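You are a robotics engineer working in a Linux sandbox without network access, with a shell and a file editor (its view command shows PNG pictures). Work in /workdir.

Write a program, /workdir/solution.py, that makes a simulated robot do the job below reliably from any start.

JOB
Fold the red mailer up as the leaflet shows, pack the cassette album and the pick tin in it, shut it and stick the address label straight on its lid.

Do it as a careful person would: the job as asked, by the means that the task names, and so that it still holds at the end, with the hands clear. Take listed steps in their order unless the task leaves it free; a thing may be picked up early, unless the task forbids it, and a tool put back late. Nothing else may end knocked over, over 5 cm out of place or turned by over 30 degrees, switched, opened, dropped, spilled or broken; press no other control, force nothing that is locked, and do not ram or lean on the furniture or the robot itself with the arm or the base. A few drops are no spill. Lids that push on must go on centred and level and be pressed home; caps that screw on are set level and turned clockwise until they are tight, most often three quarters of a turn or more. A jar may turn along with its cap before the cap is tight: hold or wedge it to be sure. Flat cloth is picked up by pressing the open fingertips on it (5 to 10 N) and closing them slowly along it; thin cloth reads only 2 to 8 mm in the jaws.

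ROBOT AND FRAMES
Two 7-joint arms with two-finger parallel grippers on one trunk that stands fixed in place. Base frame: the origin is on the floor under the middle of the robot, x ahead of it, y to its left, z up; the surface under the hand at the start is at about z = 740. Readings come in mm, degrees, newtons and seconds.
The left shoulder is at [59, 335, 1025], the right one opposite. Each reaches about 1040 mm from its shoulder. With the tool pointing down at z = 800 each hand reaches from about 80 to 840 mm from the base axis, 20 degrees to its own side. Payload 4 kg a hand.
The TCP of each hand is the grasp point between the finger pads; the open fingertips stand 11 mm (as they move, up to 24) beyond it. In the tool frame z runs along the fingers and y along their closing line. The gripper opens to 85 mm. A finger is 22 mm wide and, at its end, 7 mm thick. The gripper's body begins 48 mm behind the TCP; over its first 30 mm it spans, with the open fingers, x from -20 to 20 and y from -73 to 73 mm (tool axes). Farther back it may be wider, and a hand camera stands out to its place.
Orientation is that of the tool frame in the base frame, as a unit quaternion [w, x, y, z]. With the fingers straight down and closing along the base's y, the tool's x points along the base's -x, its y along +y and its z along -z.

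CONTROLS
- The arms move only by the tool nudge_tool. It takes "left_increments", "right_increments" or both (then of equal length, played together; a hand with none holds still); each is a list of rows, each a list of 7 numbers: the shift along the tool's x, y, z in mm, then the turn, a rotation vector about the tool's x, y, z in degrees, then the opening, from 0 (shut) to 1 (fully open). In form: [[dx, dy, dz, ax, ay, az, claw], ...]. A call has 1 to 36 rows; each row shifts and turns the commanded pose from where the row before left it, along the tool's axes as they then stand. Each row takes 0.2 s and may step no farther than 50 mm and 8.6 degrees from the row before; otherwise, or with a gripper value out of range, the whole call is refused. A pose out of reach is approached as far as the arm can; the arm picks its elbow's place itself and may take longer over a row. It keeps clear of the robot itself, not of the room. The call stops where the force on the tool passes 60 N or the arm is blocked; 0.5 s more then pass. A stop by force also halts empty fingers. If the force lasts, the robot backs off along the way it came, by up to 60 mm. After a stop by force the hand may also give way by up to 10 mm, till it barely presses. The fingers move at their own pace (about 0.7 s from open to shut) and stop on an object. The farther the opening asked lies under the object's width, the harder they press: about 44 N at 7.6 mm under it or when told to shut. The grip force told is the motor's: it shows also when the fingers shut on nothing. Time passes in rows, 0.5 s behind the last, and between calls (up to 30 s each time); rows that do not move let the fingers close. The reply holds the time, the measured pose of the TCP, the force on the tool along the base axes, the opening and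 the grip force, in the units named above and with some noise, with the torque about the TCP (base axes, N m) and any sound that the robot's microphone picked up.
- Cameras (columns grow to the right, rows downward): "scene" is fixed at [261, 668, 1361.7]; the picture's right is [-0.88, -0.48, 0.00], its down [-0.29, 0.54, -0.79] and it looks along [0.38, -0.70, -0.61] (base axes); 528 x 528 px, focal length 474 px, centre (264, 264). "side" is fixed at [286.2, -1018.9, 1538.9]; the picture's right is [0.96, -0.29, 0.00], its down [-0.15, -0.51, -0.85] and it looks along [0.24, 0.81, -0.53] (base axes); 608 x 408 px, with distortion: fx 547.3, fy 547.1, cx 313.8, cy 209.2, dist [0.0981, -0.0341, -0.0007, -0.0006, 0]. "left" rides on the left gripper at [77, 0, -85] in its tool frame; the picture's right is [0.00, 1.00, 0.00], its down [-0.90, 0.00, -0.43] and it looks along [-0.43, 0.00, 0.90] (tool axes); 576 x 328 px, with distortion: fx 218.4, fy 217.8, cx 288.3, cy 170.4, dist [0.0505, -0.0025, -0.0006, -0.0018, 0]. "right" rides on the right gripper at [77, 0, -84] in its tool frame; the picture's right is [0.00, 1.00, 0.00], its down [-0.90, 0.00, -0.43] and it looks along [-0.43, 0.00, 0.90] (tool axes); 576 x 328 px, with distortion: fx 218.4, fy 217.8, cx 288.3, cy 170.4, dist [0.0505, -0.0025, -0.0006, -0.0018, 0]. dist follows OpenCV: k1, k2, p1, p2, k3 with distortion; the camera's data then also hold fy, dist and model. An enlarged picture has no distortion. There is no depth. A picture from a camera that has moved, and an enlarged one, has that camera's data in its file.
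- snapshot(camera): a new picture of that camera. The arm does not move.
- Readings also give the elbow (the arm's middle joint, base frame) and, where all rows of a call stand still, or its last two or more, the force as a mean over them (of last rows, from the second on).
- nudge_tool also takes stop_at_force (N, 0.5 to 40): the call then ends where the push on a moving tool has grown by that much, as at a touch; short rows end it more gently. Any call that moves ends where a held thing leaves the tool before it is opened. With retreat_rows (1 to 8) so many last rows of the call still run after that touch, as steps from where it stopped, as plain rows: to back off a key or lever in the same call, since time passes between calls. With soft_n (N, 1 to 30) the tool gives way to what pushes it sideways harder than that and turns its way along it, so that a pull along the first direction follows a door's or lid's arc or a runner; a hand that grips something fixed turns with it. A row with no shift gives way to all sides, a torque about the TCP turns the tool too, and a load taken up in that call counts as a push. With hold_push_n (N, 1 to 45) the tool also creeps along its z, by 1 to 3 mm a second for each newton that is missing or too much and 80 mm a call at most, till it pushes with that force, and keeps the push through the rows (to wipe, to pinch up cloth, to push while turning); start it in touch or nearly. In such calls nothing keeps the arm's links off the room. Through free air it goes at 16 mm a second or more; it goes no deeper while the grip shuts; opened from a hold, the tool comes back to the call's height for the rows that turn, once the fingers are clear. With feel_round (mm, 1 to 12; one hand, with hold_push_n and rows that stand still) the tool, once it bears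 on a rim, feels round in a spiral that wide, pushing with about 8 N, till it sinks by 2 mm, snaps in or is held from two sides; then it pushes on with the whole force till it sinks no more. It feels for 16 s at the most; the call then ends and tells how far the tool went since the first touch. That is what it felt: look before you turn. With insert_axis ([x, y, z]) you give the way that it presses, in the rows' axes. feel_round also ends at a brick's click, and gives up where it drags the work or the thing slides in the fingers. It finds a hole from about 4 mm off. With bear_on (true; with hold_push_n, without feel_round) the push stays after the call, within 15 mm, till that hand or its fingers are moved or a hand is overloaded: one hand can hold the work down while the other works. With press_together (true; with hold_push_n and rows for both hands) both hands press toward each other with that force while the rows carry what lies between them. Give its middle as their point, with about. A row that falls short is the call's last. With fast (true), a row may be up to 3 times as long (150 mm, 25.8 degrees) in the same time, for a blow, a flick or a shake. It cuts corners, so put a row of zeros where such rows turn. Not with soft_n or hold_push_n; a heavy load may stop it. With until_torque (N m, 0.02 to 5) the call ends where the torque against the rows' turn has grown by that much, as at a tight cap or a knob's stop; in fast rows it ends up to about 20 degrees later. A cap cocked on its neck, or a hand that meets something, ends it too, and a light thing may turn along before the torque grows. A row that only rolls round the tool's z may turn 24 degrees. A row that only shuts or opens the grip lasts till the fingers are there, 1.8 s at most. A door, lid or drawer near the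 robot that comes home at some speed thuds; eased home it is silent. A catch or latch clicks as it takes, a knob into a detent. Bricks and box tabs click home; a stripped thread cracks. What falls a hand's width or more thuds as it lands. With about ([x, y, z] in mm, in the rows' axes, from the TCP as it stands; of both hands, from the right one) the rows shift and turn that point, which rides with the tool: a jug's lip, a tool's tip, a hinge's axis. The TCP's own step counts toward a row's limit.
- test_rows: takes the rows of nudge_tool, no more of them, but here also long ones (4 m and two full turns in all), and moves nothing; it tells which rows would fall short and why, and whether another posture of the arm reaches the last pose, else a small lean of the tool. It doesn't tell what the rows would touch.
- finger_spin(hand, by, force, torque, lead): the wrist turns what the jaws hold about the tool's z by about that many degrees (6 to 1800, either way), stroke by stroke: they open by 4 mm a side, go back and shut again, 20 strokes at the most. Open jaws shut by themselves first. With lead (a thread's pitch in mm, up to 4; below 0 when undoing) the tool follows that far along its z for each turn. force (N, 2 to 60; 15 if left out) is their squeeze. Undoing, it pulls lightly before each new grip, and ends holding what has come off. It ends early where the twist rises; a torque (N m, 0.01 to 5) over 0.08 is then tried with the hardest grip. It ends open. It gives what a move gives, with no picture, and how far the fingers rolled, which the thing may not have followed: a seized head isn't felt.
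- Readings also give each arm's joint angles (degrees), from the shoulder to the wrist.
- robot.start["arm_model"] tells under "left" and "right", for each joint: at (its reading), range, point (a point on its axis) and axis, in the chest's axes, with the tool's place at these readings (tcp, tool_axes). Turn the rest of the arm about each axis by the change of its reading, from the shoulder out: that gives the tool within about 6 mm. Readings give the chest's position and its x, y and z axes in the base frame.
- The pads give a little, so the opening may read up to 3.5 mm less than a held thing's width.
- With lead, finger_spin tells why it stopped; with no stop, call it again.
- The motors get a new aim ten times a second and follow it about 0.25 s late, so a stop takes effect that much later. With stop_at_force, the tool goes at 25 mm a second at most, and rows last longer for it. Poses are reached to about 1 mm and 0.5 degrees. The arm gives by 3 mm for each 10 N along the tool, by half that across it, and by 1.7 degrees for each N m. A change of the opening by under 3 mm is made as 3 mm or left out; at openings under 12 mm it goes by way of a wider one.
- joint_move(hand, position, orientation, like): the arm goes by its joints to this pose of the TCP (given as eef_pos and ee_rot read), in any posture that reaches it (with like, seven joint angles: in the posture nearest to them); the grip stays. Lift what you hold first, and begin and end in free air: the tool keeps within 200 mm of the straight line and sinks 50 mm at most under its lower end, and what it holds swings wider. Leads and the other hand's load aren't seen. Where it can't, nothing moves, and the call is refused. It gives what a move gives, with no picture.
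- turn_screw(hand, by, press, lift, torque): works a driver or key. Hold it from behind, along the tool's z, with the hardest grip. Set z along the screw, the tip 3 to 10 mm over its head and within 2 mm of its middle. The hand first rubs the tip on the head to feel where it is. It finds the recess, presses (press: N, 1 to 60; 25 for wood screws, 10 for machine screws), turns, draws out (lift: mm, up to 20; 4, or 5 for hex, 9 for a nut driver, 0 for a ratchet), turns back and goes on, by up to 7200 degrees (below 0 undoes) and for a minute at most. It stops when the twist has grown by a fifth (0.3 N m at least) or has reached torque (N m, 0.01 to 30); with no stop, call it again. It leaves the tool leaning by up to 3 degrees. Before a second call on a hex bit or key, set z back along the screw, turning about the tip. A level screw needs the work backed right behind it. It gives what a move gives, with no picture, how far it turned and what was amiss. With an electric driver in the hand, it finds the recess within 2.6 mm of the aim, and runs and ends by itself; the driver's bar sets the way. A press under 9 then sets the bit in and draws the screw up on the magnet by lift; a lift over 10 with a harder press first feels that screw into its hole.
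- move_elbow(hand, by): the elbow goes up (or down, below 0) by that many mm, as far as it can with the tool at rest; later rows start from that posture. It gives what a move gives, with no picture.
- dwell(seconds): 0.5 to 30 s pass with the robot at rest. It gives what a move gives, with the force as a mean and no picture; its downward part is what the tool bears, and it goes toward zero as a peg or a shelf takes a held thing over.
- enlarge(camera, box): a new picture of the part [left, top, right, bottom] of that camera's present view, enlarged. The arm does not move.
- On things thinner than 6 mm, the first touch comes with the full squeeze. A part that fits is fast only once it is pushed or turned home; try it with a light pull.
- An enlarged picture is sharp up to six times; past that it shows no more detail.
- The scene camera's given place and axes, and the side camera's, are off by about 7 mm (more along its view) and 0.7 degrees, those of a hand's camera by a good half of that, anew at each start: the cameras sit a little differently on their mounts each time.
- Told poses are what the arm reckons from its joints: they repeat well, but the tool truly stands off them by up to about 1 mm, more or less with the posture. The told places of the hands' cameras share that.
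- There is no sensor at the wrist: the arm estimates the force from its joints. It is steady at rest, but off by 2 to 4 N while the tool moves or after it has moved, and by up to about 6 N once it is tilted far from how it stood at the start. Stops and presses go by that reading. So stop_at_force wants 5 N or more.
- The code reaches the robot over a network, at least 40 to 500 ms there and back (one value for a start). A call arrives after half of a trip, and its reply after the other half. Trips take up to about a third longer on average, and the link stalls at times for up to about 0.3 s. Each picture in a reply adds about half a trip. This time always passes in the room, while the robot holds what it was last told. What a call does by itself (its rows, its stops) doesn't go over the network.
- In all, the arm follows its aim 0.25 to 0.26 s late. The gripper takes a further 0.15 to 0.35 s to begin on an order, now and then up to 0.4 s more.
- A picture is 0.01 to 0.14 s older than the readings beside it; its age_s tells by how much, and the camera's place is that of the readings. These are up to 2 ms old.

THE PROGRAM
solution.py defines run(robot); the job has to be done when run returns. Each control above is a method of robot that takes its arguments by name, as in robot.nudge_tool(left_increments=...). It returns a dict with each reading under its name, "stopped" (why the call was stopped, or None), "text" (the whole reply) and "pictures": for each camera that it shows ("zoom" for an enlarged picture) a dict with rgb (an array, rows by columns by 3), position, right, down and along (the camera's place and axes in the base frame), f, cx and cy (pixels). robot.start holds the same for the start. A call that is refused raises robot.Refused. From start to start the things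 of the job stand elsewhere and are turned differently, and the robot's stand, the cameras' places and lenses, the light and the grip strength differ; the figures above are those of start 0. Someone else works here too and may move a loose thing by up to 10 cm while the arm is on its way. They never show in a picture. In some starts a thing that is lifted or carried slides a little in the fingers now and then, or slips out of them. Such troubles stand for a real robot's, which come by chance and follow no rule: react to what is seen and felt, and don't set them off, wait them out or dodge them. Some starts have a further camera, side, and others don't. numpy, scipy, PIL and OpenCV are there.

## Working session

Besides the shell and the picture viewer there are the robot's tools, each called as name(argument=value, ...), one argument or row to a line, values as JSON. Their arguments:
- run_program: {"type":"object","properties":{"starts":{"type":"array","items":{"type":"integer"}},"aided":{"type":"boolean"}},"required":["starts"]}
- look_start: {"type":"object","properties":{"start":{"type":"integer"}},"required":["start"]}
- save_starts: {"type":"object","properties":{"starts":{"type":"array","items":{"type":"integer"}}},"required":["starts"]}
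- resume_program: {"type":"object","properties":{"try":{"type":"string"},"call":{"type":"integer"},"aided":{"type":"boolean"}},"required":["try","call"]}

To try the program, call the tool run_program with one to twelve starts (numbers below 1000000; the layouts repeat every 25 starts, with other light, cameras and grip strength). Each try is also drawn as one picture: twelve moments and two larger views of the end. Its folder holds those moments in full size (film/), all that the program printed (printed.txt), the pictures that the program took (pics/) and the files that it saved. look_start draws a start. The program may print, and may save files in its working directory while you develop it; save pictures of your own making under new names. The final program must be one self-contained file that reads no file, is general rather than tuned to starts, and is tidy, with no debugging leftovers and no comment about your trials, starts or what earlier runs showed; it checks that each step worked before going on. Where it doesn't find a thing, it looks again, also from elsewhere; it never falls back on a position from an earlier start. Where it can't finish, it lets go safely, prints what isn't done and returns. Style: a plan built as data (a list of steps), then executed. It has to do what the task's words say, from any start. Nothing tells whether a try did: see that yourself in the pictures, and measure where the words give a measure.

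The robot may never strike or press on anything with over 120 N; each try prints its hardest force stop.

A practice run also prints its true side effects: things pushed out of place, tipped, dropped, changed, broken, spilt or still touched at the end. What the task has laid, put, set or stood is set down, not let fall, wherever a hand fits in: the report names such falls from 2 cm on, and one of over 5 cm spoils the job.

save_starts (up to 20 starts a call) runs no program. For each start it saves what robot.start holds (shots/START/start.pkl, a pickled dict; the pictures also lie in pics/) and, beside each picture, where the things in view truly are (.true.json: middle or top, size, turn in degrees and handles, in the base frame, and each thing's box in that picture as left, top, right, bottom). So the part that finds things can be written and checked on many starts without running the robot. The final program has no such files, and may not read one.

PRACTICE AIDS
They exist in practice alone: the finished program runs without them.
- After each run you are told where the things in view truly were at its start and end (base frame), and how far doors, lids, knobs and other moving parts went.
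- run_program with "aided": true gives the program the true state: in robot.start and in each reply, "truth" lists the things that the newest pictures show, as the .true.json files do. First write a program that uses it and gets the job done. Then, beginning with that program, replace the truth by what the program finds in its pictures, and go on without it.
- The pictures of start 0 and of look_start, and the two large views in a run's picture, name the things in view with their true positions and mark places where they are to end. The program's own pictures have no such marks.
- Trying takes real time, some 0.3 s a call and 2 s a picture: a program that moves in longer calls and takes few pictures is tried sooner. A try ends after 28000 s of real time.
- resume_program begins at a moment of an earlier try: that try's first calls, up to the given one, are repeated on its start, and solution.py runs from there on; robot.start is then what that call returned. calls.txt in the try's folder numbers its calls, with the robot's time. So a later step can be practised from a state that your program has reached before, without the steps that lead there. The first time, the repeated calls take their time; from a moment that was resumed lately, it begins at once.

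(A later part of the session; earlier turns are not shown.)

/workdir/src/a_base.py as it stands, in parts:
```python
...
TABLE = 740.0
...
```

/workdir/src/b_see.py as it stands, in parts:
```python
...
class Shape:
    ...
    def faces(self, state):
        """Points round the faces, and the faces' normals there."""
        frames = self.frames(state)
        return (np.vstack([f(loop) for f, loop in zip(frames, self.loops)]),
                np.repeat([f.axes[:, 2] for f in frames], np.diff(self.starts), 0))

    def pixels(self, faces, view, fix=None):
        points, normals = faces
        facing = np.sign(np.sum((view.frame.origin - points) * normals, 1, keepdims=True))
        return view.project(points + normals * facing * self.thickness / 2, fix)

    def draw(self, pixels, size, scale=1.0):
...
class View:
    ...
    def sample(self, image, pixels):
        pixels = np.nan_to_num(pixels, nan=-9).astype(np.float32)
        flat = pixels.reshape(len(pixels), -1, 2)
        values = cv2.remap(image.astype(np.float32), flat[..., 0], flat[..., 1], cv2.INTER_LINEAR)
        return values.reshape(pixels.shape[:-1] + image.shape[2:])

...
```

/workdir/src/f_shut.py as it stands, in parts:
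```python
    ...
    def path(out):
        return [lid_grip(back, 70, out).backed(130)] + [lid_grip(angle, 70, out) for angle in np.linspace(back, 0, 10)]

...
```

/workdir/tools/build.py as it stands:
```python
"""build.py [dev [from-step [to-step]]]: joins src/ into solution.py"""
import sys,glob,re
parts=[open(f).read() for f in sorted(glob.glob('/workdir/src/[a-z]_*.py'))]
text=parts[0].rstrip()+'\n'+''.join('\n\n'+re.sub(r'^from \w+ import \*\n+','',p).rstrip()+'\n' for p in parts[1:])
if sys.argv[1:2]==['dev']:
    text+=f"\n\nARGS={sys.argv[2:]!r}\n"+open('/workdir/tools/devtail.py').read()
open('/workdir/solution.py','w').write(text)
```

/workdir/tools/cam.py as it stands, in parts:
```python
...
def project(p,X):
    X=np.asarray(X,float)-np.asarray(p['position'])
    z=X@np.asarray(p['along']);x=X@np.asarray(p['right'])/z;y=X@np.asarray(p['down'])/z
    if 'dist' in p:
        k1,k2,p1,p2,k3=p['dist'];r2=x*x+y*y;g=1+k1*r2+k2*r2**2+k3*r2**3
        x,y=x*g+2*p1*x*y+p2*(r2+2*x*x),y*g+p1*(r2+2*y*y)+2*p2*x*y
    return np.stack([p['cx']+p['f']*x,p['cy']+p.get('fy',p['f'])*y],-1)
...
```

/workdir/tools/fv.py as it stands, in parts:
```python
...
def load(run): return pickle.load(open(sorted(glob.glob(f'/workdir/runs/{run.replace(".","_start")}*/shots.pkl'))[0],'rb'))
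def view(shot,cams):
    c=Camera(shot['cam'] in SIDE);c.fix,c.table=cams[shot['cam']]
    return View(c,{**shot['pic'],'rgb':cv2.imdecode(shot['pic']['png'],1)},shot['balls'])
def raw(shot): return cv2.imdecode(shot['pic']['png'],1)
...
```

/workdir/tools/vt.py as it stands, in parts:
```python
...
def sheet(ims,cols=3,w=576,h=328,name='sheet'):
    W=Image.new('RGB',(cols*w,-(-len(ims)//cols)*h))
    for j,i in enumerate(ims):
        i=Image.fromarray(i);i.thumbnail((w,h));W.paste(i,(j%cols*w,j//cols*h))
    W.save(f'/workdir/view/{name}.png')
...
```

View /workdir/runs/091_start105/film.png

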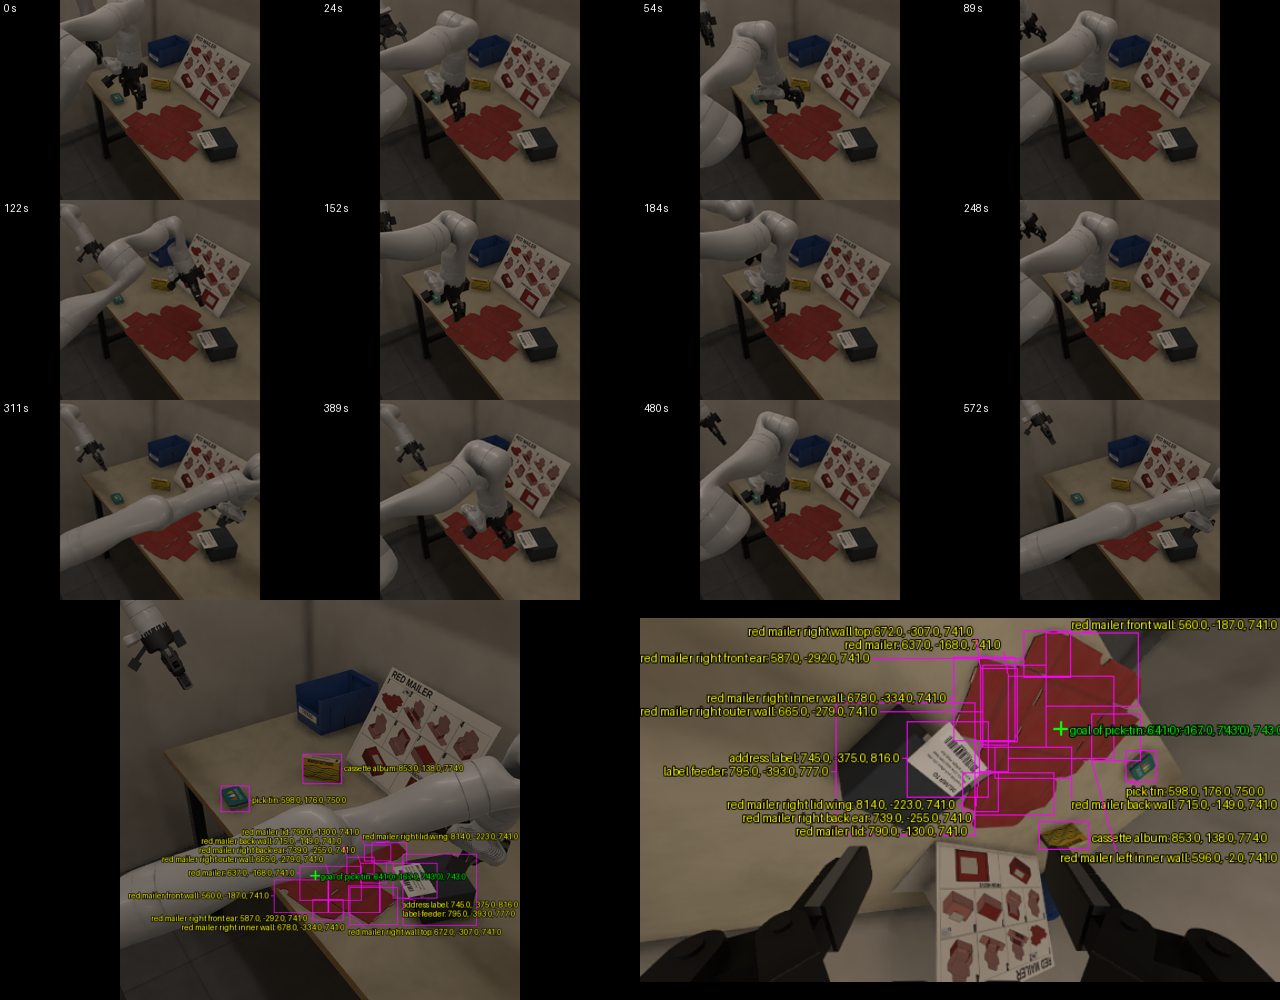

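```bash
cd /workdir && cat runs/091_start105/calls.txt | head -90 | tr '\n' ';'; echo; tail -75 runs/091_start102/calls.txt | tr '\n' ';'; cat tools/fv.py
```

```text
1 1.5 s nudge_tool;2 1.6 s snapshot;3 1.8 s snapshot;4 1.9 s snapshot;5 2.1 s snapshot;6 4.1 s nudge_tool;7 5.6 s joint_move;8 9.0 s nudge_tool;9 9.1 s snapshot;10 13.3 s nudge_tool;11 17.8 s joint_move;12 20.6 s nudge_tool;13 20.8 s snapshot;14 23.6 s nudge_tool;15 31.3 s joint_move;16 34.5 s nudge_tool;17 34.6 s snapshot;18 37.7 s nudge_tool;19 39.8 s nudge_tool;20 39.9 s snapshot;21 43.2 s nudge_tool;22 43.3 s snapshot;23 45.4 s nudge_tool;24 54.2 s joint_move;25 55.8 s nudge_tool;26 55.9 s snapshot;27 58.2 s nudge_tool;28 60.1 s nudge_tool;29 77.6 s joint_move;30 81.5 s nudge_tool;31 82.8 s dwell;32 83.7 s nudge_tool;33 84.9 s dwell;34 85.0 s snapshot;35 89.1 s nudge_tool;36 90.8 s joint_move;37 93.5 s nudge_tool;38 93.6 s snapshot;39 96.6 s nudge_tool;40 107.4 s joint_move;41 109.4 s nudge_tool;42 109.5 s snapshot;43 111.2 s nudge_tool;44 111.3 s snapshot;45 114.6 s nudge_tool;46 114.7 s snapshot;47 117.2 s nudge_tool;48 117.3 s snapshot;49 119.8 s nudge_tool;50 120.0 s snapshot;51 122.1 s nudge_tool;52 122.2 s snapshot;53 124.1 s nudge_tool;54 124.2 s snapshot;55 126.8 s nudge_tool;56 126.9 s snapshot;57 129.5 s nudge_tool;58 129.6 s snapshot;59 131.8 s nudge_tool;60 131.9 s snapshot;61 135.1 s nudge_tool;62 136.7 s joint_move;63 138.8 s nudge_tool;64 138.9 s snapshot;65 140.9 s nudge_tool;66 141.2 s snapshot;67 143.0 s nudge_tool;68 143.1 s snapshot;69 144.8 s nudge_tool;70 144.9 s snapshot;71 147.4 s nudge_tool;72 147.5 s snapshot;73 149.2 s nudge_tool;74 149.4 s snapshot;75 151.9 s nudge_tool;76 152.0 s snapshot;77 152.2 s snapshot;78 152.4 s snapshot;79 152.6 s snapshot;80 157.2 s nudge_tool;81 157.3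 s snapshot;82 161.6 s nudge_tool;83 165.1 s joint_move;84 168.4 s nudge_tool;85 168.5 s snapshot;86 171.9 s nudge_tool;87 179.8 s joint_move;88 183.6 s nudge_tool;89 183.7 s snapshot;90 187.9 s nudge_tool;
327 959.4 s nudge_tool;328 963.5 s nudge_tool;329 966.0 s nudge_tool;330 967.7 s nudge_tool;331 971.0 s nudge_tool;332 972.4 s nudge_tool;333 976.9 s nudge_tool;334 977.4 s snapshot;335 981.0 s nudge_tool;336 981.7 s snapshot;337 984.8 s nudge_tool;338 987.4 s nudge_tool;339 992.1 s nudge_tool;340 994.6 s nudge_tool;341 996.5 s nudge_tool;342 998.5 s nudge_tool;343 1000.8 s nudge_tool;344 1006.4 s nudge_tool;345 1008.9 s nudge_tool;346 1011.2 s nudge_tool;347 1017.3 s nudge_tool;348 1018.8 s nudge_tool;349 1021.7 s nudge_tool;350 1023.5 s nudge_tool;351 1049.5 s dwell;352 1051.8 s nudge_tool;353 1055.0 s nudge_tool;354 1058.3 s nudge_tool;355 1058.9 s snapshot;356 1061.6 s nudge_tool;357 1062.2 s snapshot;358 1064.8 s nudge_tool;359 1072.3 s joint_move;360 1075.0 s nudge_tool;361 1075.5 s snapshot;362 1078.0 s nudge_tool;363 1078.7 s snapshot;364 1082.2 s nudge_tool;365 1088.5 s joint_move;366 1091.2 s nudge_tool;367 1091.8 s snapshot;368 1094.6 s nudge_tool;369 1101.5 s joint_move;370 1104.3 s nudge_tool;371 1104.8 s snapshot;372 1107.4 s nudge_tool;373 1108.1 s snapshot;374 1111.7 s nudge_tool;375 1118.2 s joint_move;376 1120.7 s nudge_tool;377 1121.2 s snapshot;378 1124.0 s nudge_tool;379 1130.5 s joint_move;380 1133.3 s nudge_tool;381 1134.0 s snapshot;382 1136.7 s nudge_tool;383 1137.3 s snapshot;384 1140.8 s nudge_tool;385 1147.2 s joint_move;386 1149.8 s nudge_tool;387 1150.4 s snapshot;388 1153.2 s nudge_tool;389 1159.8 s joint_move;390 1162.7 s nudge_tool;391 1163.3 s snapshot;392 1165.8 s nudge_tool;393 1166.4 s snapshot;394 1170.2 s nudge_tool;395 1176.5 s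 joint_move;396 1179.0 s nudge_tool;397 1179.7 s snapshot;398 1181.6 s nudge_tool;399 1188.8 s nudge_tool;400 1190.9 s nudge_tool;401 1198.1 s nudge_tool;"""fv.py run fit... : overlays of logged fits"""
import sys,glob;sys.path[:0]=['/workdir/src','/workdir/tools']
from vt import *
import z_plan
def load(run): return pickle.load(open(sorted(glob.glob(f'/workdir/runs/{run.replace(".","_start")}*/shots.pkl'))[0],'rb'))
def view(shot,cams):
    c=Camera(shot['cam'] in SIDE);c.fix,c.table=cams[shot['cam']]
    return View(c,{**shot['pic'],'rgb':cv2.imdecode(shot['pic']['png'],1)},shot['balls'])
def raw(shot): return cv2.imdecode(shot['pic']['png'],1)
if __name__=='__main__':
    shots,fits=load(sys.argv[1]);ims=[]
    for a in sys.argv[2:]:
        if a[0]=='s': ims.append(raw(shots[int(a[1:])]));continue
        f=fits[int(a.rstrip('r'))]
        for i in f['views']: ims.append(raw(shots[i]) if a[-1]=='r' else overlay(getattr(z_plan,f['shape']),f['state'],view(shots[i],f['cams'])))
    sheet(ims,2 if len(ims)<=4 else 3)
```

```bash
cd /workdir && cp solution.py /workdir/solution_091.py && rm -rf src_091 && cp -r src src_091 && python3 tools/build.py dev to=0 && cat tools/vt.py tools/off2.py tools/lq.sh
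```

```text
import sys,time,pickle;sys.path[:0]=['/workdir/src']
from b_see import *
from PIL import Image
np.set_printoptions(precision=2,suppress=True,linewidth=150)
def overlay(shape,state,v,base=None):
    im=np.clip(v.rgb*v.camera.table,0,255).astype(np.uint8).copy() if base is None else base
    if base is None: im[~v.trusted]=im[~v.trusted]//2+np.array([0,0,70],np.uint8)
    f=shape.faces(state);px=shape.pixels(f,v);idx,n,miss=border(shape,f,v,4)
    for lp in np.split(px,shape.starts[1:-1]):
        lp=lp[np.isfinite(lp[:,0])]
        if len(lp)>2: cv2.polylines(im,[np.round(lp*8).astype(np.int32)],True,(255,255,255),1,cv2.LINE_AA,3)
    for i,m in zip(idx,miss):
        cv2.circle(im,tuple(np.round((px[i]+px[shape.next[i]])/2).astype(int)),1,(0,255,0) if abs(m)<2 else (255,0,255),-1)
    return im
def sheet(ims,cols=3,w=576,h=328,name='sheet'):
    W=Image.new('RGB',(cols*w,-(-len(ims)//cols)*h))
    for j,i in enumerate(ims):
        i=Image.fromarray(i);i.thumbnail((w,h));W.paste(i,(j%cols*w,j//cols*h))
    W.save(f'/workdir/view/{name}.png')
def show(f): return ' '.join(f'{k}={v:.1f}' for k,v in f.state.items() if k in f.spread)+f' m={f.match:.2f} n={f.count}'
if __name__=='__main__':
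  for s in map(int,sys.argv[1:]):
    S,T=pickle.load(open(f'/workdir/runs/068_start{s}/shots.pkl','rb'))
    C={k:Camera(k in SIDE) for k in('left','right','scene','side')}
    t=time.time()
    for d in S: d['v']=View(C[d['cam']],d['pic'],d['balls'])
    V=lambda *tags:[d['v'] for d in S if d['tag'] in tags]
    tr=lambda n:(T[n]['centre'],T[n]['yaw']+90)
    print(s,'views',round(time.time()-t,1),[c.table.round().tolist() for c in C.values()]);t=time.time()
    f=search(MAILER,{},V('home','fixed'),range(-60,61,15),{});print('  rough',show(f),tr('red mailer'),round(time.time()-t,1));t=time.time()
    P=dict(x=20,y=20,yaw=5)
    f=refine(MAILER,f.state,V('blank','fixed','home'),P,calibrate=True,reaches=(12,8,6,4,3,3,2,2));print('  cal',show(f),round(time.time()-t,1),*[c.fix for c in C.values()],sep=' ')
    #print('  single',[ [round(refine(MAILER,f.state,[v],P).state[k]-f.state[k],1) for k in('x','y','yaw')] for v in V('blank','fixed','zoom')])
    print('  edge',table_edge(V('home')),table_edge(V('blank')))
    ims=[overlay(MAILER,f.state,v) for v in V('home','fixed','blank')]
    for n,sh,kn,ex in(('cassette album',CASSETTE_STANDING,{},{}),('pick tin',TIN,{},{}),('address label',LABEL,dict(z=0),dict(z=3))):
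        t=time.time();g=search(sh,kn,V('home','fixed','blank'),range(-75,90,30),ex);h=track(sh,g.state,V(n),dict(x=10,y=10,yaw=8,**ex))
        print('  ',n,show(g),'|',show(h),tr(n),round(time.time()-t,1))
        ims+=[overlay(sh,h.state,V(n)[0])]
    ims+=[overlay(MAILER,f.state,v) for v in V('zoom')[:0]]
  sheet(ims,4,480,274)
from offline import *
for n in range(25):
    job=job_of(n);job.mailer.update({k:90 for k in PANELS if 'wing' not in k and k not in('floor','lid','flap')})
    job.rig.balls=lambda h:np.array([[0,0,0,0.]]);job.mailer=packing_spot(job);st=job.things['cassette'][1];here=place(st)
    leans=((0,0),(12,0),(12,15),(12,-15),(24,0),(24,15),(24,-15),(24,30),(24,-30))
    paths={way:[here*tilted_cassette(*way,75,lift) for lift in (70,0)] for way in leans}
    way=job.easiest('left',paths);there=laying_spot(job,way[1])
    def e(path):
        P=job.rig.arms['left'].postures(path[0]);return round(max(job.rig.ease('left',path,P))) if len(P) else -99
    print(n,'box',round(job.mailer['x']),job.mailer['y'],'cas',[round(st[k]) for k in('x','y','yaw')],way,e(paths[way]),'there',there.origin[:2],round(there.yaw),e(paths[way]+[there*p for p in laying_path(way[1])]))
#!/bin/bash
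cut -c1-330 runs/${1/./_start}/log.txt | sed -E 's/ (FW|BW|L|TF|LFE|LBE|LW|LO|LR|LI|RFE|RBE|RW|RO|RR|RI)=-?[0-9]+ / /g; s/ (FW|BW|L|TF|LFE|LBE|LW|LO|LR|LI|RFE|RBE|RW|RO|RR|RI)=-?[0-9]+ / /g' | awk -v a=${2:-0} -v b=${3:-9999} '$1>=a && $1<=b'
```

run_program(
  starts=[105,102],
  aided=true,
)

```text
start 105: the program ran to its end; ended at 560 s after 232 calls; force stops 0; side effects: none; picture: runs/092_start105/film.png
truly, at the start (base frame, mm): red mailer middle [637.0, -168.0, 741.0], turned -76.0 degrees; cassette album middle [853.0, 138.0, 774.0], turned -51.0 degrees; red mailer inside top [641.0, -167.0, 743.0], turned -76.0 degrees; pick tin middle [598.0, 176.0, 750.0], turned -96.0 degrees; address label middle [745.0, -375.0, 816.0], turned -109.0 degrees; red mailer left inner wall middle [596.0, -2.0, 741.0], turned to 0.0 degrees (shut 90.0, open 0.0); red mailer right front ear middle [587.0, -292.0, 741.0], turned to -0.0 degrees (shut 90.0, open 0.0); red mailer front wall middle [560.0, -187.0, 741.0], turned to 0.0 degrees (shut 90.0, open 0.0); red mailer left wall top middle [603.0, -30.0, 741.0], turned to 0.0 degrees (shut 90.0, open 0.0); red mailer left outer wall middle [610.0, -58.0, 741.0], turned to -0.0 degrees (shut 90.0, open 0.0); red mailer left front ear middle [535.0, -82.0, 741.0], turned to -0.0 degrees (shut 90.0, open 0.0); red mailer right outer wall middle [665.0, -279.0, 741.0], turned to -0.0 degrees (shut 90.0, open 0.0); red mailer right wall top middle [672.0, -307.0, 741.0], turned to 0.0 degrees (shut 90.0, open 0.0); red mailer right inner wall middle [678.0, -334.0, 741.0], turned to 0.0 degrees (shut 90.0, open 0.0); red mailer left back ear middle [687.0, -44.0, 741.0], turned to 0.0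 degrees (shut 90.0, open 0.0); red mailer right back ear middle [739.0, -255.0, 741.0], turned to 0.0 degrees (shut 90.0, open 0.0)
truly, at the end (base frame, mm): red mailer middle [637.0, -168.0, 741.0], turned -76.0 degrees; cassette album middle [853.0, 138.0, 774.0], turned -51.0 degrees; red mailer inside top [641.0, -167.0, 743.0], turned -76.0 degrees; pick tin middle [598.0, 176.0, 750.0], turned -96.0 degrees; address label middle [745.0, -375.0, 816.0], turned -109.0 degrees; red mailer left inner wall middle [596.0, -2.0, 741.0], turned to 0.0 degrees (shut 90.0, open 0.0); red mailer left wall top middle [603.0, -30.0, 741.0], turned to 0.0 degrees (shut 90.0, open 0.0); red mailer left outer wall middle [610.0, -58.0, 741.0], turned to -0.0 degrees (shut 90.0, open 0.0); red mailer left back ear middle [687.0, -44.0, 741.0], turned to 0.0 degrees (shut 90.0, open 0.0); red mailer left front ear middle [535.0, -82.0, 741.0], turned to -0.0 degrees (shut 90.0, open 0.0); red mailer left lid wing middle [768.0, -38.0, 741.0], turned to 0.0 degrees (shut 90.0, open 0.0)
truly, parts that move: red mailer left inner wall turns from 90 (shut) to 0 (open) degrees: 0 at the start, 0 to 0 on the way, 0 at the end; red mailer right front ear turns from 90 (shut) to 0 (open) degrees: -0 at the start, -0 to -0 on the way, -0 at the end; red mailer front wall turns from 90 (shut) to 0 (open) degrees: 0 at the start, 0 to 0 on the way, 0 at the end; red mailer left wall top turns from 90 (shut) to 0 (open) degrees: 0 at the start, 0 to 0 on the way, 0 at the end; red mailer left outer wall turns from 90 (shut) to 0 (open) degrees: -0 at the start, -0 to -0 on the way, -0 at the end; red mailer left front ear turns from 90 (shut) to 0 (open) degrees: -0 at the start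, -0 to -0 on the way, -0 at the end; red mailer right outer wall turns from 90 (shut) to 0 (open) degrees: -0 at the start, -0 to -0 on the way, -0 at the end; red mailer right wall top turns from 90 (shut) to 0 (open) degrees: 0 at the start, 0 to 0 on the way, 0 at the end
failed at 0 find the things: the label is not to be found 560s real 753s

start 102: the program ran to its end; ended at 102 s after 40 calls; force stops 0; side effects: none; picture: runs/092_start102/film.png
truly, at the start (base frame, mm): red mailer middle [594.0, 13.0, 741.0], turned -89.0 degrees; cassette album middle [828.0, 301.0, 774.0], turned -86.0 degrees; red mailer inside top [598.0, 13.0, 743.0], turned -89.0 degrees; pick tin middle [553.0, 328.0, 750.0], turned -86.0 degrees; address label middle [756.0, -212.0, 816.0], turned -101.0 degrees; red mailer right front ear middle [518.0, -98.0, 741.0], turned to -0.0 degrees (shut 90.0, open 0.0); red mailer right inner wall middle [598.0, -159.0, 741.0], turned to 0.0 degrees (shut 90.0, open 0.0); red mailer right wall top middle [597.0, -130.0, 741.0], turned to 0.0 degrees (shut 90.0, open 0.0); red mailer right outer wall middle [597.0, -101.0, 741.0], turned to -0.0 degrees (shut 90.0, open 0.0); red mailer right back ear middle [675.0, -94.0, 741.0], turned to 0.0 degrees (shut 90.0, open 0.0); red mailer front wall middle [515.0, 11.0, 741.0], turned to 0.0 degrees (shut 90.0, open 0.0); red mailer back wall middle [674.0, 14.0, 741.0], turned to -0.0 degrees (shut 90.0, open 0.0); red mailer left inner wall middle [590.0, 184.0, 741.0], turned to 0.0 degrees (shut 90.0, open 0.0); red mailer right lid wing middle [755.0, -79.0, 741.0], turned to 0.0 degrees (shut 90.0, open 0.0); red mailer left front ear middle [514.0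, 119.0, 741.0], turned to -0.0 degrees (shut 90.0, open 0.0); red mailer left wall top middle [591.0, 155.0, 741.0], turned to 0.0 degrees (shut 90.0, open 0.0)
truly, at the end (base frame, mm): red mailer middle [594.0, 13.0, 741.0], turned -89.0 degrees; cassette album middle [828.0, 301.0, 774.0], turned -86.0 degrees; red mailer inside top [598.0, 13.0, 743.0], turned -89.0 degrees; pick tin middle [553.0, 328.0, 750.0], turned -86.0 degrees; address label middle [756.0, -212.0, 816.0], turned -101.0 degrees; label feeder middle [809.0, -222.0, 777.0], turned -101.0 degrees; red mailer left inner wall middle [590.0, 184.0, 741.0], turned to 0.0 degrees (shut 90.0, open 0.0); red mailer right inner wall middle [598.0, -159.0, 741.0], turned to 0.0 degrees (shut 90.0, open 0.0); red mailer right back ear middle [675.0, -94.0, 741.0], turned to 0.0 degrees (shut 90.0, open 0.0); red mailer right wall top middle [597.0, -130.0, 741.0], turned to 0.0 degrees (shut 90.0, open 0.0); red mailer left wall top middle [591.0, 155.0, 741.0], turned to 0.0 degrees (shut 90.0, open 0.0); red mailer right lid wing middle [755.0, -79.0, 741.0], turned to 0.0 degrees (shut 90.0, open 0.0); red mailer right outer wall middle [597.0, -101.0, 741.0], turned to -0.0 degrees (shut 90.0, open 0.0); red mailer left front ear middle [514.0, 119.0, 741.0], turned to -0.0 degrees (shut 90.0, open 0.0); red mailer left outer wall middle [592.0, 126.0, 741.0], turned to -0.0 degrees (shut 90.0, open 0.0); red mailer right front ear middle [518.0, -98.0, 741.0], turned to -0.0 degrees (shut 90.0, open 0.0)
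truly, parts that move: red mailer right front ear turns from 90 (shut) to 0 (open) degrees: -0 at the start, -0 to -0 on the way, -0 at the end; red mailer right inner wall turns from 90 (shut) to 0 (open) degrees: 0 at the start, 0 to 0 on the way, 0 at the end; red mailer right wall top turns from 90 (shut) to 0 (open) degrees: 0 at the start, 0 to 0 on the way, 0 at the end; red mailer right outer wall turns from 90 (shut) to 0 (open) degrees: -0 at the start, -0 to -0 on the way, -0 at the end; red mailer right back ear turns from 90 (shut) to 0 (open) degrees: 0 at the start, 0 to 0 on the way, 0 at the end; red mailer front wall turns from 90 (shut) to 0 (open) degrees: 0 at the start, 0 to 0 on the way, 0 at the end; red mailer back wall turns from 90 (shut) to 0 (open) degrees: -0 at the start, -0 to -0 on the way, -0 at the end; red mailer left inner wall turns from 90 (shut) to 0 (open) degrees: 0 at the start, 0 to 0 on the way, 0 at the end
all done 101s real 131s
```

```bash
cd /workdir && grep -v "^.*reach" runs/092_start105/log.txt | cut -c1-220 | head -40; cat runs/092_start102/log.txt | cut -c1-220
```

```text
0 0s == 0 find the things
1 2s survey:991 l[440,302,1050] F[-1,-1,0] e1 g85.1 r[439,-302,1050] F[1,0,0] e1 g85.1 T(637,-168,14)   
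7 8s swing left [-62, 39, -95, 94, 29, 78, 147] 
11 18s swing left [-62, 22, -59, 100, -19, 64, 107] 
15 31s swing left [-63, 46, -107, 102, -129, -72, -2] 
24 54s swing right [-63, 46, -108, 102, -129, -73, -2] 
29 79s swing left [70, 48, 115, 105, 134, -72, 18] 
31 84s UNSETTLED left survey:1006/<lambda>:1982
33 86s UNSETTLED left survey:1006/<lambda>:1982
36 92s swing left [62, 33, 108, 111, 116, -76, 34] 
38 95s   FIT0 survey:1006 CASSETTE_STANDING x=853.4 y=137.8 yaw=39.2 m=0.97 n=172 cassette[853, 138, 774] y39 t0 0.0s
40 109s swing left [-63, 33, -98, 105, 53, 66, 136] 
44 113s   FIT1 survey:1006 TIN x=596.8 y=176.0 yaw=-5.8 m=1.00 n=124 tin[598, 176, 750] y-6 t0 0.0s
48 119s   FIT2 survey:1006 LABEL_ON_FEEDER x=745.9 y=-374.6 yaw=-19.1 z=0.9 m=0.00 n=148 label[745, -375, 816] y-19 t0 0.0s
54 126s   FIT3 survey:1006 LABEL_ON_FEEDER x=400.0 y=-550.0 yaw=-75.0 z=0.0 m=0.00 n=148 label[745, -375, 816] y-19 t0 0.0s
60 143s swing right [-14, 8, 3, 104, -35, 64, -140] 
62 146s   FIT4 survey:1006 LABEL_ON_FEEDER x=445.0 y=-572.5 yaw=5.0 z=0.0 m=0.00 n=148 label[745, -375, 816] y-19 t0 0.0s
68 154s   FIT5 survey:1006 LABEL_ON_FEEDER x=454.0 y=-523.0 yaw=40.0 z=0.0 m=0.00 n=148 label[745, -375, 816] y-19 t0 0.0s
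74 169s swing right [-21, 8, -6, 104, -34, 62, -141] 
76 171s   FIT6 survey:1006 LABEL_ON_FEEDER x=404.5 y=-496.0 yaw=5.0 z=0.0 m=0.00 n=148 label[745, -375, 816] y-19 t0 0.1s
76 171s FAILED the label is not to be found ['survey:1006', 'find:968']
77 174s survey:991 l[440,302,1050] F[-1,1,-1] e1 g85.1 r[440,-301,1050] F[0,0,0] e1 g85.1 T(637,-168,14)   
85 187s swing left [-65, 25, -66, 100, -14, 63, 102] 
89 203s swing left [-63, 46, -108, 102, -128, -73, -2] 
94 220s swing right [-62, 41, -97, 94, -149, -79, -35] 
98 233s swing right [-70, 35, -82, 100, 0, 61, 88] 
102 245s swing right [-63, 46, -108, 102, -129, -73, -2] 
107 273s swing left [71, 46, 114, 105, 137, -70, 16] 
109 278s UNSETTLED left survey:1006/<lambda>:1982
111 280s UNSETTLED left survey:1006/<lambda>:1982
114 287s swing left [63, 33, 108, 111, 116, -76, 34] 
116 289s   FIT7 survey:1006 CASSETTE_STANDING x=853.5 y=137.9 yaw=39.4 m=0.97 n=172 cassette[853, 138, 774] y39 t0 0.0s
118 303s swing left [-63, 32, -98, 105, 53, 65, 137] 
122 308s   FIT8 survey:1006 TIN x=596.7 y=175.9 yaw=-5.9 m=1.00 n=124 tin[598, 176, 750] y-6 t0 0.0s
126 314s   FIT9 survey:1006 LABEL_ON_FEEDER x=745.6 y=-374.5 yaw=-19.0 z=0.8 m=0.00 n=148 label[745, -375, 816] y-19 t0 0.0s
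132 320s   FIT10 survey:1006 LABEL_ON_FEEDER x=400.0 y=-550.0 yaw=-75.0 z=0.0 m=0.00 n=148 label[745, -375, 816] y-19 t0 0.0s
138 341s swing right [-43, 13, -33, 101, -27, 65, -138] 
140 344s   FIT11 survey:1006 LABEL_ON_FEEDER x=447.2 y=-572.5 yaw=15.0 z=0.0 m=0.00 n=148 label[745, -375, 816] y-19 t0 0.1s
142 356s swing right [-66, 34, -96, 99, -146, -67, -32] 
148 363s   FIT12 survey:1006 LABEL_ON_FEEDER x=456.2 y=-516.2 yaw=15.0 z=0.0 m=0.00 n=148 label[745, -375, 816] y-19 t0 0.0s
0 0s == 0 find the things
1 2s survey:991 l[440,301,1051] F[0,0,0] e1 g85.1 r[440,-301,1050] F[0,1,0] e1 g85.1 T(594,13,1)   
7 12s swing left [-61, 43, -100, 94, 34, 80, 143] 
16 34s swing right [-61, 43, -99, 94, 34, 80, 143] 
27 69s swing left [-9, 6, 6, 106, 145, -58, 31] 
29 72s   FIT0 survey:1006 CASSETTE_STANDING x=828.9 y=302.8 yaw=5.0 m=0.99 n=173 cassette[828, 301, 774] y4 t0 0.0s
31 84s swing left [-61, 27, -92, 105, 50, 64, 129] 
35 90s   FIT1 survey:1006 TIN x=551.5 y=329.8 yaw=4.2 m=1.00 n=124 tin[553, 328, 750] y4 t0 0.0s
39 99s   FIT2 survey:1006 LABEL_ON_FEEDER x=756.7 y=-211.0 yaw=-10.4 z=1.7 m=0.99 n=148 label[756, -212, 816] y-11 t0 0.0s
40 101s END all done T(594,13,1)  cassette[828, 301, 774] y4 t0 tin[553, 328, 750] y4 t0 label[756, -212, 816] y-11 t0
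```

```bash
cd /workdir && ls -d runs/*/shots.pkl | wc -l && cat > tools/white.py <<'EOF'
import sys,glob;sys.path[:0]=['/workdir/src','/workdir/tools']
from fv import *
for d in sorted(sum((glob.glob(f'/workdir/runs/{r}_*/shots.pkl') for r in sys.argv[1:]),[])):
    shots,fits=pickle.load(open(d,'rb'));out=[]
    for k,f in enumerate(fits):
        if not f['shape'].startswith('LABEL'): continue
        sh=getattr(z_plan,f['shape'])
        for i in f['views']:
            v=view(shots[i],f['cams']);m=sh.draw(sh.pixels(sh.faces(f['state']),v),v.size)
            m=cv2.erode(m,np.ones((5,5)))>0
            if m.sum()<50: continue
            b=v.rgb[...,2][m];sel=b>np.percentile(b,50)
            out.append(f"{shots[i]['cam'][0]}{np.median(b[sel]):.2f}/{np.median(v.blueness[m][sel]):.2f}/{np.median(v.redness[m][sel]):+.2f}")
        if len(out)>10: break
    print(d.split('/')[3],f['cams']['right'][1].round(),' '.join(out))
EOF
python3 tools/white.py 082 084 087 092
```

```text
79
082_start0 [159. 146. 118.] r1.50/0.14/-0.04 r1.55/0.14/-0.04 r1.69/0.14/-0.04 r1.50/0.14/-0.04 r1.61/0.14/-0.04 l1.47/0.14/-0.04 l1.33/0.14/-0.04 l1.52/0.14/-0.04 l1.49/0.14/-0.04
082_start1 [166. 152. 125.] r1.56/0.14/-0.05 r1.43/0.13/-0.04 r1.53/0.14/-0.05 r1.43/0.13/-0.04 r1.45/0.13/-0.04 l1.67/0.13/-0.04 l1.36/0.13/-0.04 l1.64/0.14/-0.04 l1.66/0.13/-0.04
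082_start11 [158. 140. 112.] r1.51/0.13/-0.05 r1.41/0.13/-0.05 r1.52/0.13/-0.05 r1.52/0.13/-0.05 r1.51/0.13/-0.05 l1.34/0.12/-0.04 l1.38/0.12/-0.05 l1.45/0.13/-0.06 l1.51/0.15/-0.09
082_start12 [139. 128. 102.] r1.57/0.14/-0.04 r1.62/0.14/-0.04 r1.53/0.14/-0.04 r1.68/0.14/-0.04 r1.61/0.14/-0.04 l1.57/0.14/-0.04 l1.35/0.13/-0.04 l1.50/0.14/-0.04 l1.55/0.14/-0.04
082_start13 [160. 151. 132.] r1.43/0.12/-0.04 r1.28/0.12/-0.04 r1.47/0.13/-0.04 r1.50/0.12/-0.04 r1.40/0.13/-0.04 l1.35/0.11/-0.04 l1.44/0.11/-0.04 l1.65/0.12/-0.04 l1.50/0.12/-0.04
082_start14 [153. 132.  99.] r1.35/0.14/-0.05 r1.61/0.15/-0.05 r1.42/0.14/-0.05 r1.45/0.15/-0.05 r1.50/0.15/-0.05 l1.56/0.15/-0.05 l1.32/0.15/-0.04 l1.60/0.15/-0.05 l1.65/0.15/-0.05
082_start16 [178. 165. 133.] r1.55/0.12/-0.05 r1.60/0.12/-0.05 r1.60/0.13/-0.05 r1.39/0.12/-0.05 r1.52/0.13/-0.05 l1.56/0.12/-0.04 l1.31/0.11/-0.04 l1.54/0.12/-0.05 l1.69/0.12/-0.07
082_start20 [176. 161. 127.] r1.56/0.14/-0.04 r1.52/0.14/-0.05 r1.43/0.14/-0.04 r1.70/0.14/-0.05 r1.63/0.14/-0.05 l1.57/0.13/-0.04 l1.53/0.13/-0.04 l1.79/0.14/-0.05 l1.51/0.13/-0.05
082_start23 [168. 145. 111.] r1.53/0.15/-0.05 r1.46/0.15/-0.04 r1.53/0.15/-0.05 r1.41/0.15/-0.04 r1.53/0.15/-0.05 l1.50/0.14/-0.04 l1.39/0.14/-0.04 l1.64/0.14/-0.04 l1.56/0.14/-0.04
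082_start3 [189. 175. 153.] r1.52/0.12/-0.04 r1.28/0.12/-0.04 r1.48/0.12/-0.04 r1.28/0.12/-0.04 r1.41/0.12/-0.04 l1.43/0.11/-0.04 l1.27/0.11/-0.04 l1.52/0.12/-0.04 l1.33/0.12/-0.04
082_start5 [166. 161. 142.] r1.55/0.12/-0.04 r1.72/0.12/-0.04 r1.55/0.12/-0.04 r1.53/0.12/-0.05 r1.77/0.12/-0.05 l1.43/0.12/-0.04 l1.36/0.11/-0.04 l1.50/0.13/-0.05 l1.44/0.12/-0.05
082_start6 [150. 139. 120.] r1.47/0.12/-0.04 r1.54/0.12/-0.04 r1.44/0.12/-0.04 r1.60/0.12/-0.04 r1.52/0.12/-0.04 l1.31/0.12/-0.04 l1.30/0.11/-0.04 l1.52/0.12/-0.04 l1.53/0.12/-0.04
084_start27 [191. 190. 164.] r1.34/0.11/-0.04 r1.34/0.11/-0.04 r1.26/0.11/-0.04 r1.36/0.11/-0.04 r1.50/0.12/-0.04 l1.39/0.11/-0.04 l1.35/0.11/-0.04 l1.43/0.12/-0.04 l1.44/0.12/-0.04
084_start29 [165. 156. 134.] r1.30/0.13/-0.04 r1.35/0.13/-0.04 r1.35/0.13/-0.04 r1.31/0.13/-0.04 r1.46/0.13/-0.04 l1.26/0.13/-0.04 l1.21/0.13/-0.04 l1.45/0.13/-0.04 l1.25/0.13/-0.04
084_start32 [129. 123. 103.] r1.43/0.13/-0.04 r1.37/0.13/-0.04 r1.38/0.13/-0.04 r1.40/0.13/-0.04 r1.47/0.13/-0.04 l1.32/0.12/-0.04 l1.17/0.12/-0.04 l1.48/0.13/-0.04 l1.38/0.13/-0.04
084_start33 [168. 152. 127.] r1.44/0.13/-0.04 r1.49/0.13/-0.04 r1.43/0.13/-0.04 r1.30/0.13/-0.04 r1.62/0.13/-0.04 l1.28/0.13/-0.04 l1.29/0.13/-0.04 l1.55/0.13/-0.04 l1.57/0.13/-0.04
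084_start34 [200. 185. 157.] r1.41/0.11/-0.04 r1.48/0.12/-0.05 r1.40/0.12/-0.04 r1.43/0.12/-0.04 r1.56/0.12/-0.07 l1.23/0.11/-0.04 l1.26/0.11/-0.04 l1.45/0.13/-0.07 l1.44/0.13/-0.07
084_start35 [186. 170. 140.] r1.37/0.12/-0.05 r1.31/0.12/-0.04 r1.31/0.12/-0.05 r1.34/0.12/-0.04 r1.48/0.13/-0.05 l1.34/0.12/-0.05 l1.35/0.12/-0.04 l1.51/0.13/-0.05 l1.36/0.13/-0.05
084_start40 [142. 135. 115.] r1.46/0.13/-0.04 r1.43/0.13/-0.04 r1.39/0.13/-0.04 r1.46/0.13/-0.04 r1.61/0.13/-0.04 l1.30/0.12/-0.04 l1.37/0.12/-0.04 l1.59/0.13/-0.04 l1.45/0.13/-0.04
084_start42 [126. 112.  90.] r1.59/0.13/-0.06 r1.45/0.13/-0.05 r1.53/0.14/-0.06 r1.38/0.13/-0.05 r1.34/0.13/-0.05
084_start43 [208. 194. 163.] r1.48/0.13/-0.06 r1.33/0.12/-0.05 r1.55/0.16/-0.07 r1.36/0.12/-0.05 r1.45/0.13/-0.06 l1.34/0.12/-0.05 l1.36/0.12/-0.04 l1.40/0.13/-0.05 l1.40/0.12/-0.05
084_start44 [186. 168. 141.] r1.32/0.12/-0.04 r1.42/0.12/-0.05 r1.51/0.12/-0.04 r1.32/0.12/-0.05 r1.64/0.13/-0.05 r1.30/0.11/-0.04 r1.34/0.12/-0.05 r1.54/0.12/-0.05 r1.47/0.11/-0.04 r1.43/0.12/-0.05 r1.43/0.12/-0.05
084_start46 [144. 128.  99.] r1.54/0.15/-0.05 r1.62/0.15/-0.05 r1.72/0.15/-0.05 r1.49/0.15/-0.05 r1.64/0.15/-0.05 l1.18/0.13/-0.04 l1.16/0.13/-0.03 l1.43/0.15/-0.04 l1.35/0.15/-0.04
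084_start47 [165. 160. 145.] r1.38/0.11/-0.04 r1.37/0.11/-0.04 r1.36/0.11/-0.04 r1.34/0.11/-0.04 r1.59/0.12/-0.04 l1.37/0.11/-0.04 l1.22/0.11/-0.04 l1.39/0.12/-0.04 l1.34/0.12/-0.04
087_start26 [167. 149. 118.] r1.72/0.15/-0.05 r1.51/0.14/-0.04 r1.69/0.15/-0.04 r1.47/0.14/-0.04 r1.65/0.14/-0.04 l1.44/0.14/-0.04 l1.40/0.14/-0.04 l1.60/0.14/-0.05 l1.53/0.14/-0.04
087_start28 [110.  98.  80.] r1.71/0.14/-0.06 r1.74/0.14/-0.06 r1.68/0.14/-0.06 r1.71/0.14/-0.06 r1.72/0.14/-0.06 l1.58/0.14/-0.06 l1.62/0.14/-0.05 l1.77/0.15/-0.06 l1.69/0.14/-0.06
087_start30 [186. 168. 139.] r1.51/0.12/-0.05 r1.43/0.13/-0.05
087_start31 [125. 119.  98.] r1.48/0.14/-0.05 r1.45/0.14/-0.05 r1.42/0.14/-0.05 r1.58/0.15/-0.05 r1.54/0.14/-0.05 l1.24/0.12/-0.04 l1.12/0.12/-0.04 l1.61/0.14/-0.05 l1.42/0.14/-0.05
087_start36 [163. 155. 130.] r1.44/0.13/-0.04 r1.41/0.13/-0.04 r1.59/0.13/-0.04 r1.35/0.13/-0.04 r1.36/0.13/-0.04 l1.48/0.13/-0.04 l1.45/0.12/-0.04 l1.61/0.13/-0.04 l1.66/0.13/-0.04
087_start48 [146. 137. 113.] r1.78/0.14/-0.05 r1.55/0.14/-0.04 r1.67/0.14/-0.05 r1.50/0.14/-0.05 r1.72/0.14/-0.05 l1.42/0.14/-0.04 l1.44/0.13/-0.04 l1.61/0.14/-0.04 l1.73/0.14/-0.04
087_start49 [150. 142. 119.] r1.45/0.13/-0.04 r1.48/0.13/-0.04 r1.38/0.13/-0.04 r1.57/0.13/-0.04 r1.60/0.13/-0.04 l1.28/0.13/-0.04 l1.19/0.12/-0.04 l1.47/0.13/-0.04 l1.35/0.13/-0.04
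087_start52 [159. 150. 128.] r1.36/0.12/-0.04 r1.38/0.12/-0.04 r1.31/0.12/-0.04 r1.38/0.12/-0.04 r1.63/0.12/-0.04 l1.31/0.12/-0.04 l1.18/0.11/-0.04 l1.43/0.12/-0.04 l1.46/0.12/-0.04
087_start60 [201. 183. 150.] r1.29/0.11/-0.04 r1.34/0.11/-0.04 r1.21/0.12/-0.04 r1.25/0.11/-0.04 r1.41/0.12/-0.05 l1.33/0.11/-0.04 l1.26/0.11/-0.04 l1.42/0.12/-0.05 l1.39/0.12/-0.05
087_start65 [183. 174. 154.] r1.36/0.12/-0.04 r1.29/0.12/-0.04 r1.37/0.12/-0.04 r1.34/0.12/-0.04 r1.44/0.12/-0.04 l1.50/0.12/-0.07 l1.32/0.11/-0.04 l1.39/0.12/-0.05 l1.43/0.11/-0.05
087_start67 [160. 155. 137.] r1.42/0.12/-0.04 r1.34/0.13/-0.04 r1.31/0.13/-0.04 r1.37/0.13/-0.04 r1.46/0.12/-0.04 l1.40/0.12/-0.04 l1.24/0.12/-0.04 l1.41/0.12/-0.04 l1.29/0.12/-0.04
087_start71 [125. 111.  87.] r1.49/0.15/-0.05 r1.46/0.14/-0.05 r1.40/0.15/-0.05 r1.52/0.15/-0.05 r1.46/0.14/-0.05 l1.16/0.13/-0.04 l1.02/0.13/-0.04 l1.36/0.14/-0.04 l1.44/0.14/-0.04
092_start102 [162. 154. 127.] r1.46/0.13/-0.04 r1.35/0.13/-0.04
092_start105 [132. 109.  94.] r1.30/-0.00/-0.04 r1.39/0.01/-0.05 r0.30/0.00/-0.02 r0.31/-0.05/+0.00 r0.32/-0.15/+0.03 r0.26/-0.09/+0.05 r0.34/-0.14/+0.03 r0.34/-0.05/+0.00 r0.30/-0.05/-0.01 r0.28/-0.06/+0.03 r1.31/-0.00/-0.05 r1.39/0.01/-0.05
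```

```bash
cd /workdir && python3 - <<'EOF'
import sys;sys.path[:0]=['/workdir/src','/workdir/tools']
from fv import *
shots,fits=load('092.105')
print({k:v[1].round() for k,v in fits[2]['cams'].items()})
ims=[]
for i in range(4):
    v=view(shots[i],fits[2]['cams']);im=raw(shots[i]).copy()
    grid=np.dstack([*np.mgrid[560:880:10,-450:450:10],np.full((32,90),TABLE)]);px=v.project(grid)
    ok=v.sample(v.inside&~v.hidden,px)>0.9
    print(shots[i]['cam'],ok.sum())
    im=np.clip(v.rgb*v.camera.table*1.4,0,255).astype(np.uint8).copy()
    for p in px[ok][::3]: cv2.circle(im,tuple(np.round(p).astype(int)),0,(0,255,0),-1)
    ims.append(im)
ims+=[np.clip(raw(shots[i])*1.4,0,255).astype(np.uint8) for i in fits[2]['views']]
sheet(ims,2)
EOF
```

```text
{'scene': array([97., 88., 71.], dtype=float32), 'right': array([132., 109.,  94.], dtype=float32), 'left': array([125., 111.,  87.], dtype=float32), 'side': array([89., 80., 65.], dtype=float32)}
scene 1567
right 2360
left 2368
side 1455
```

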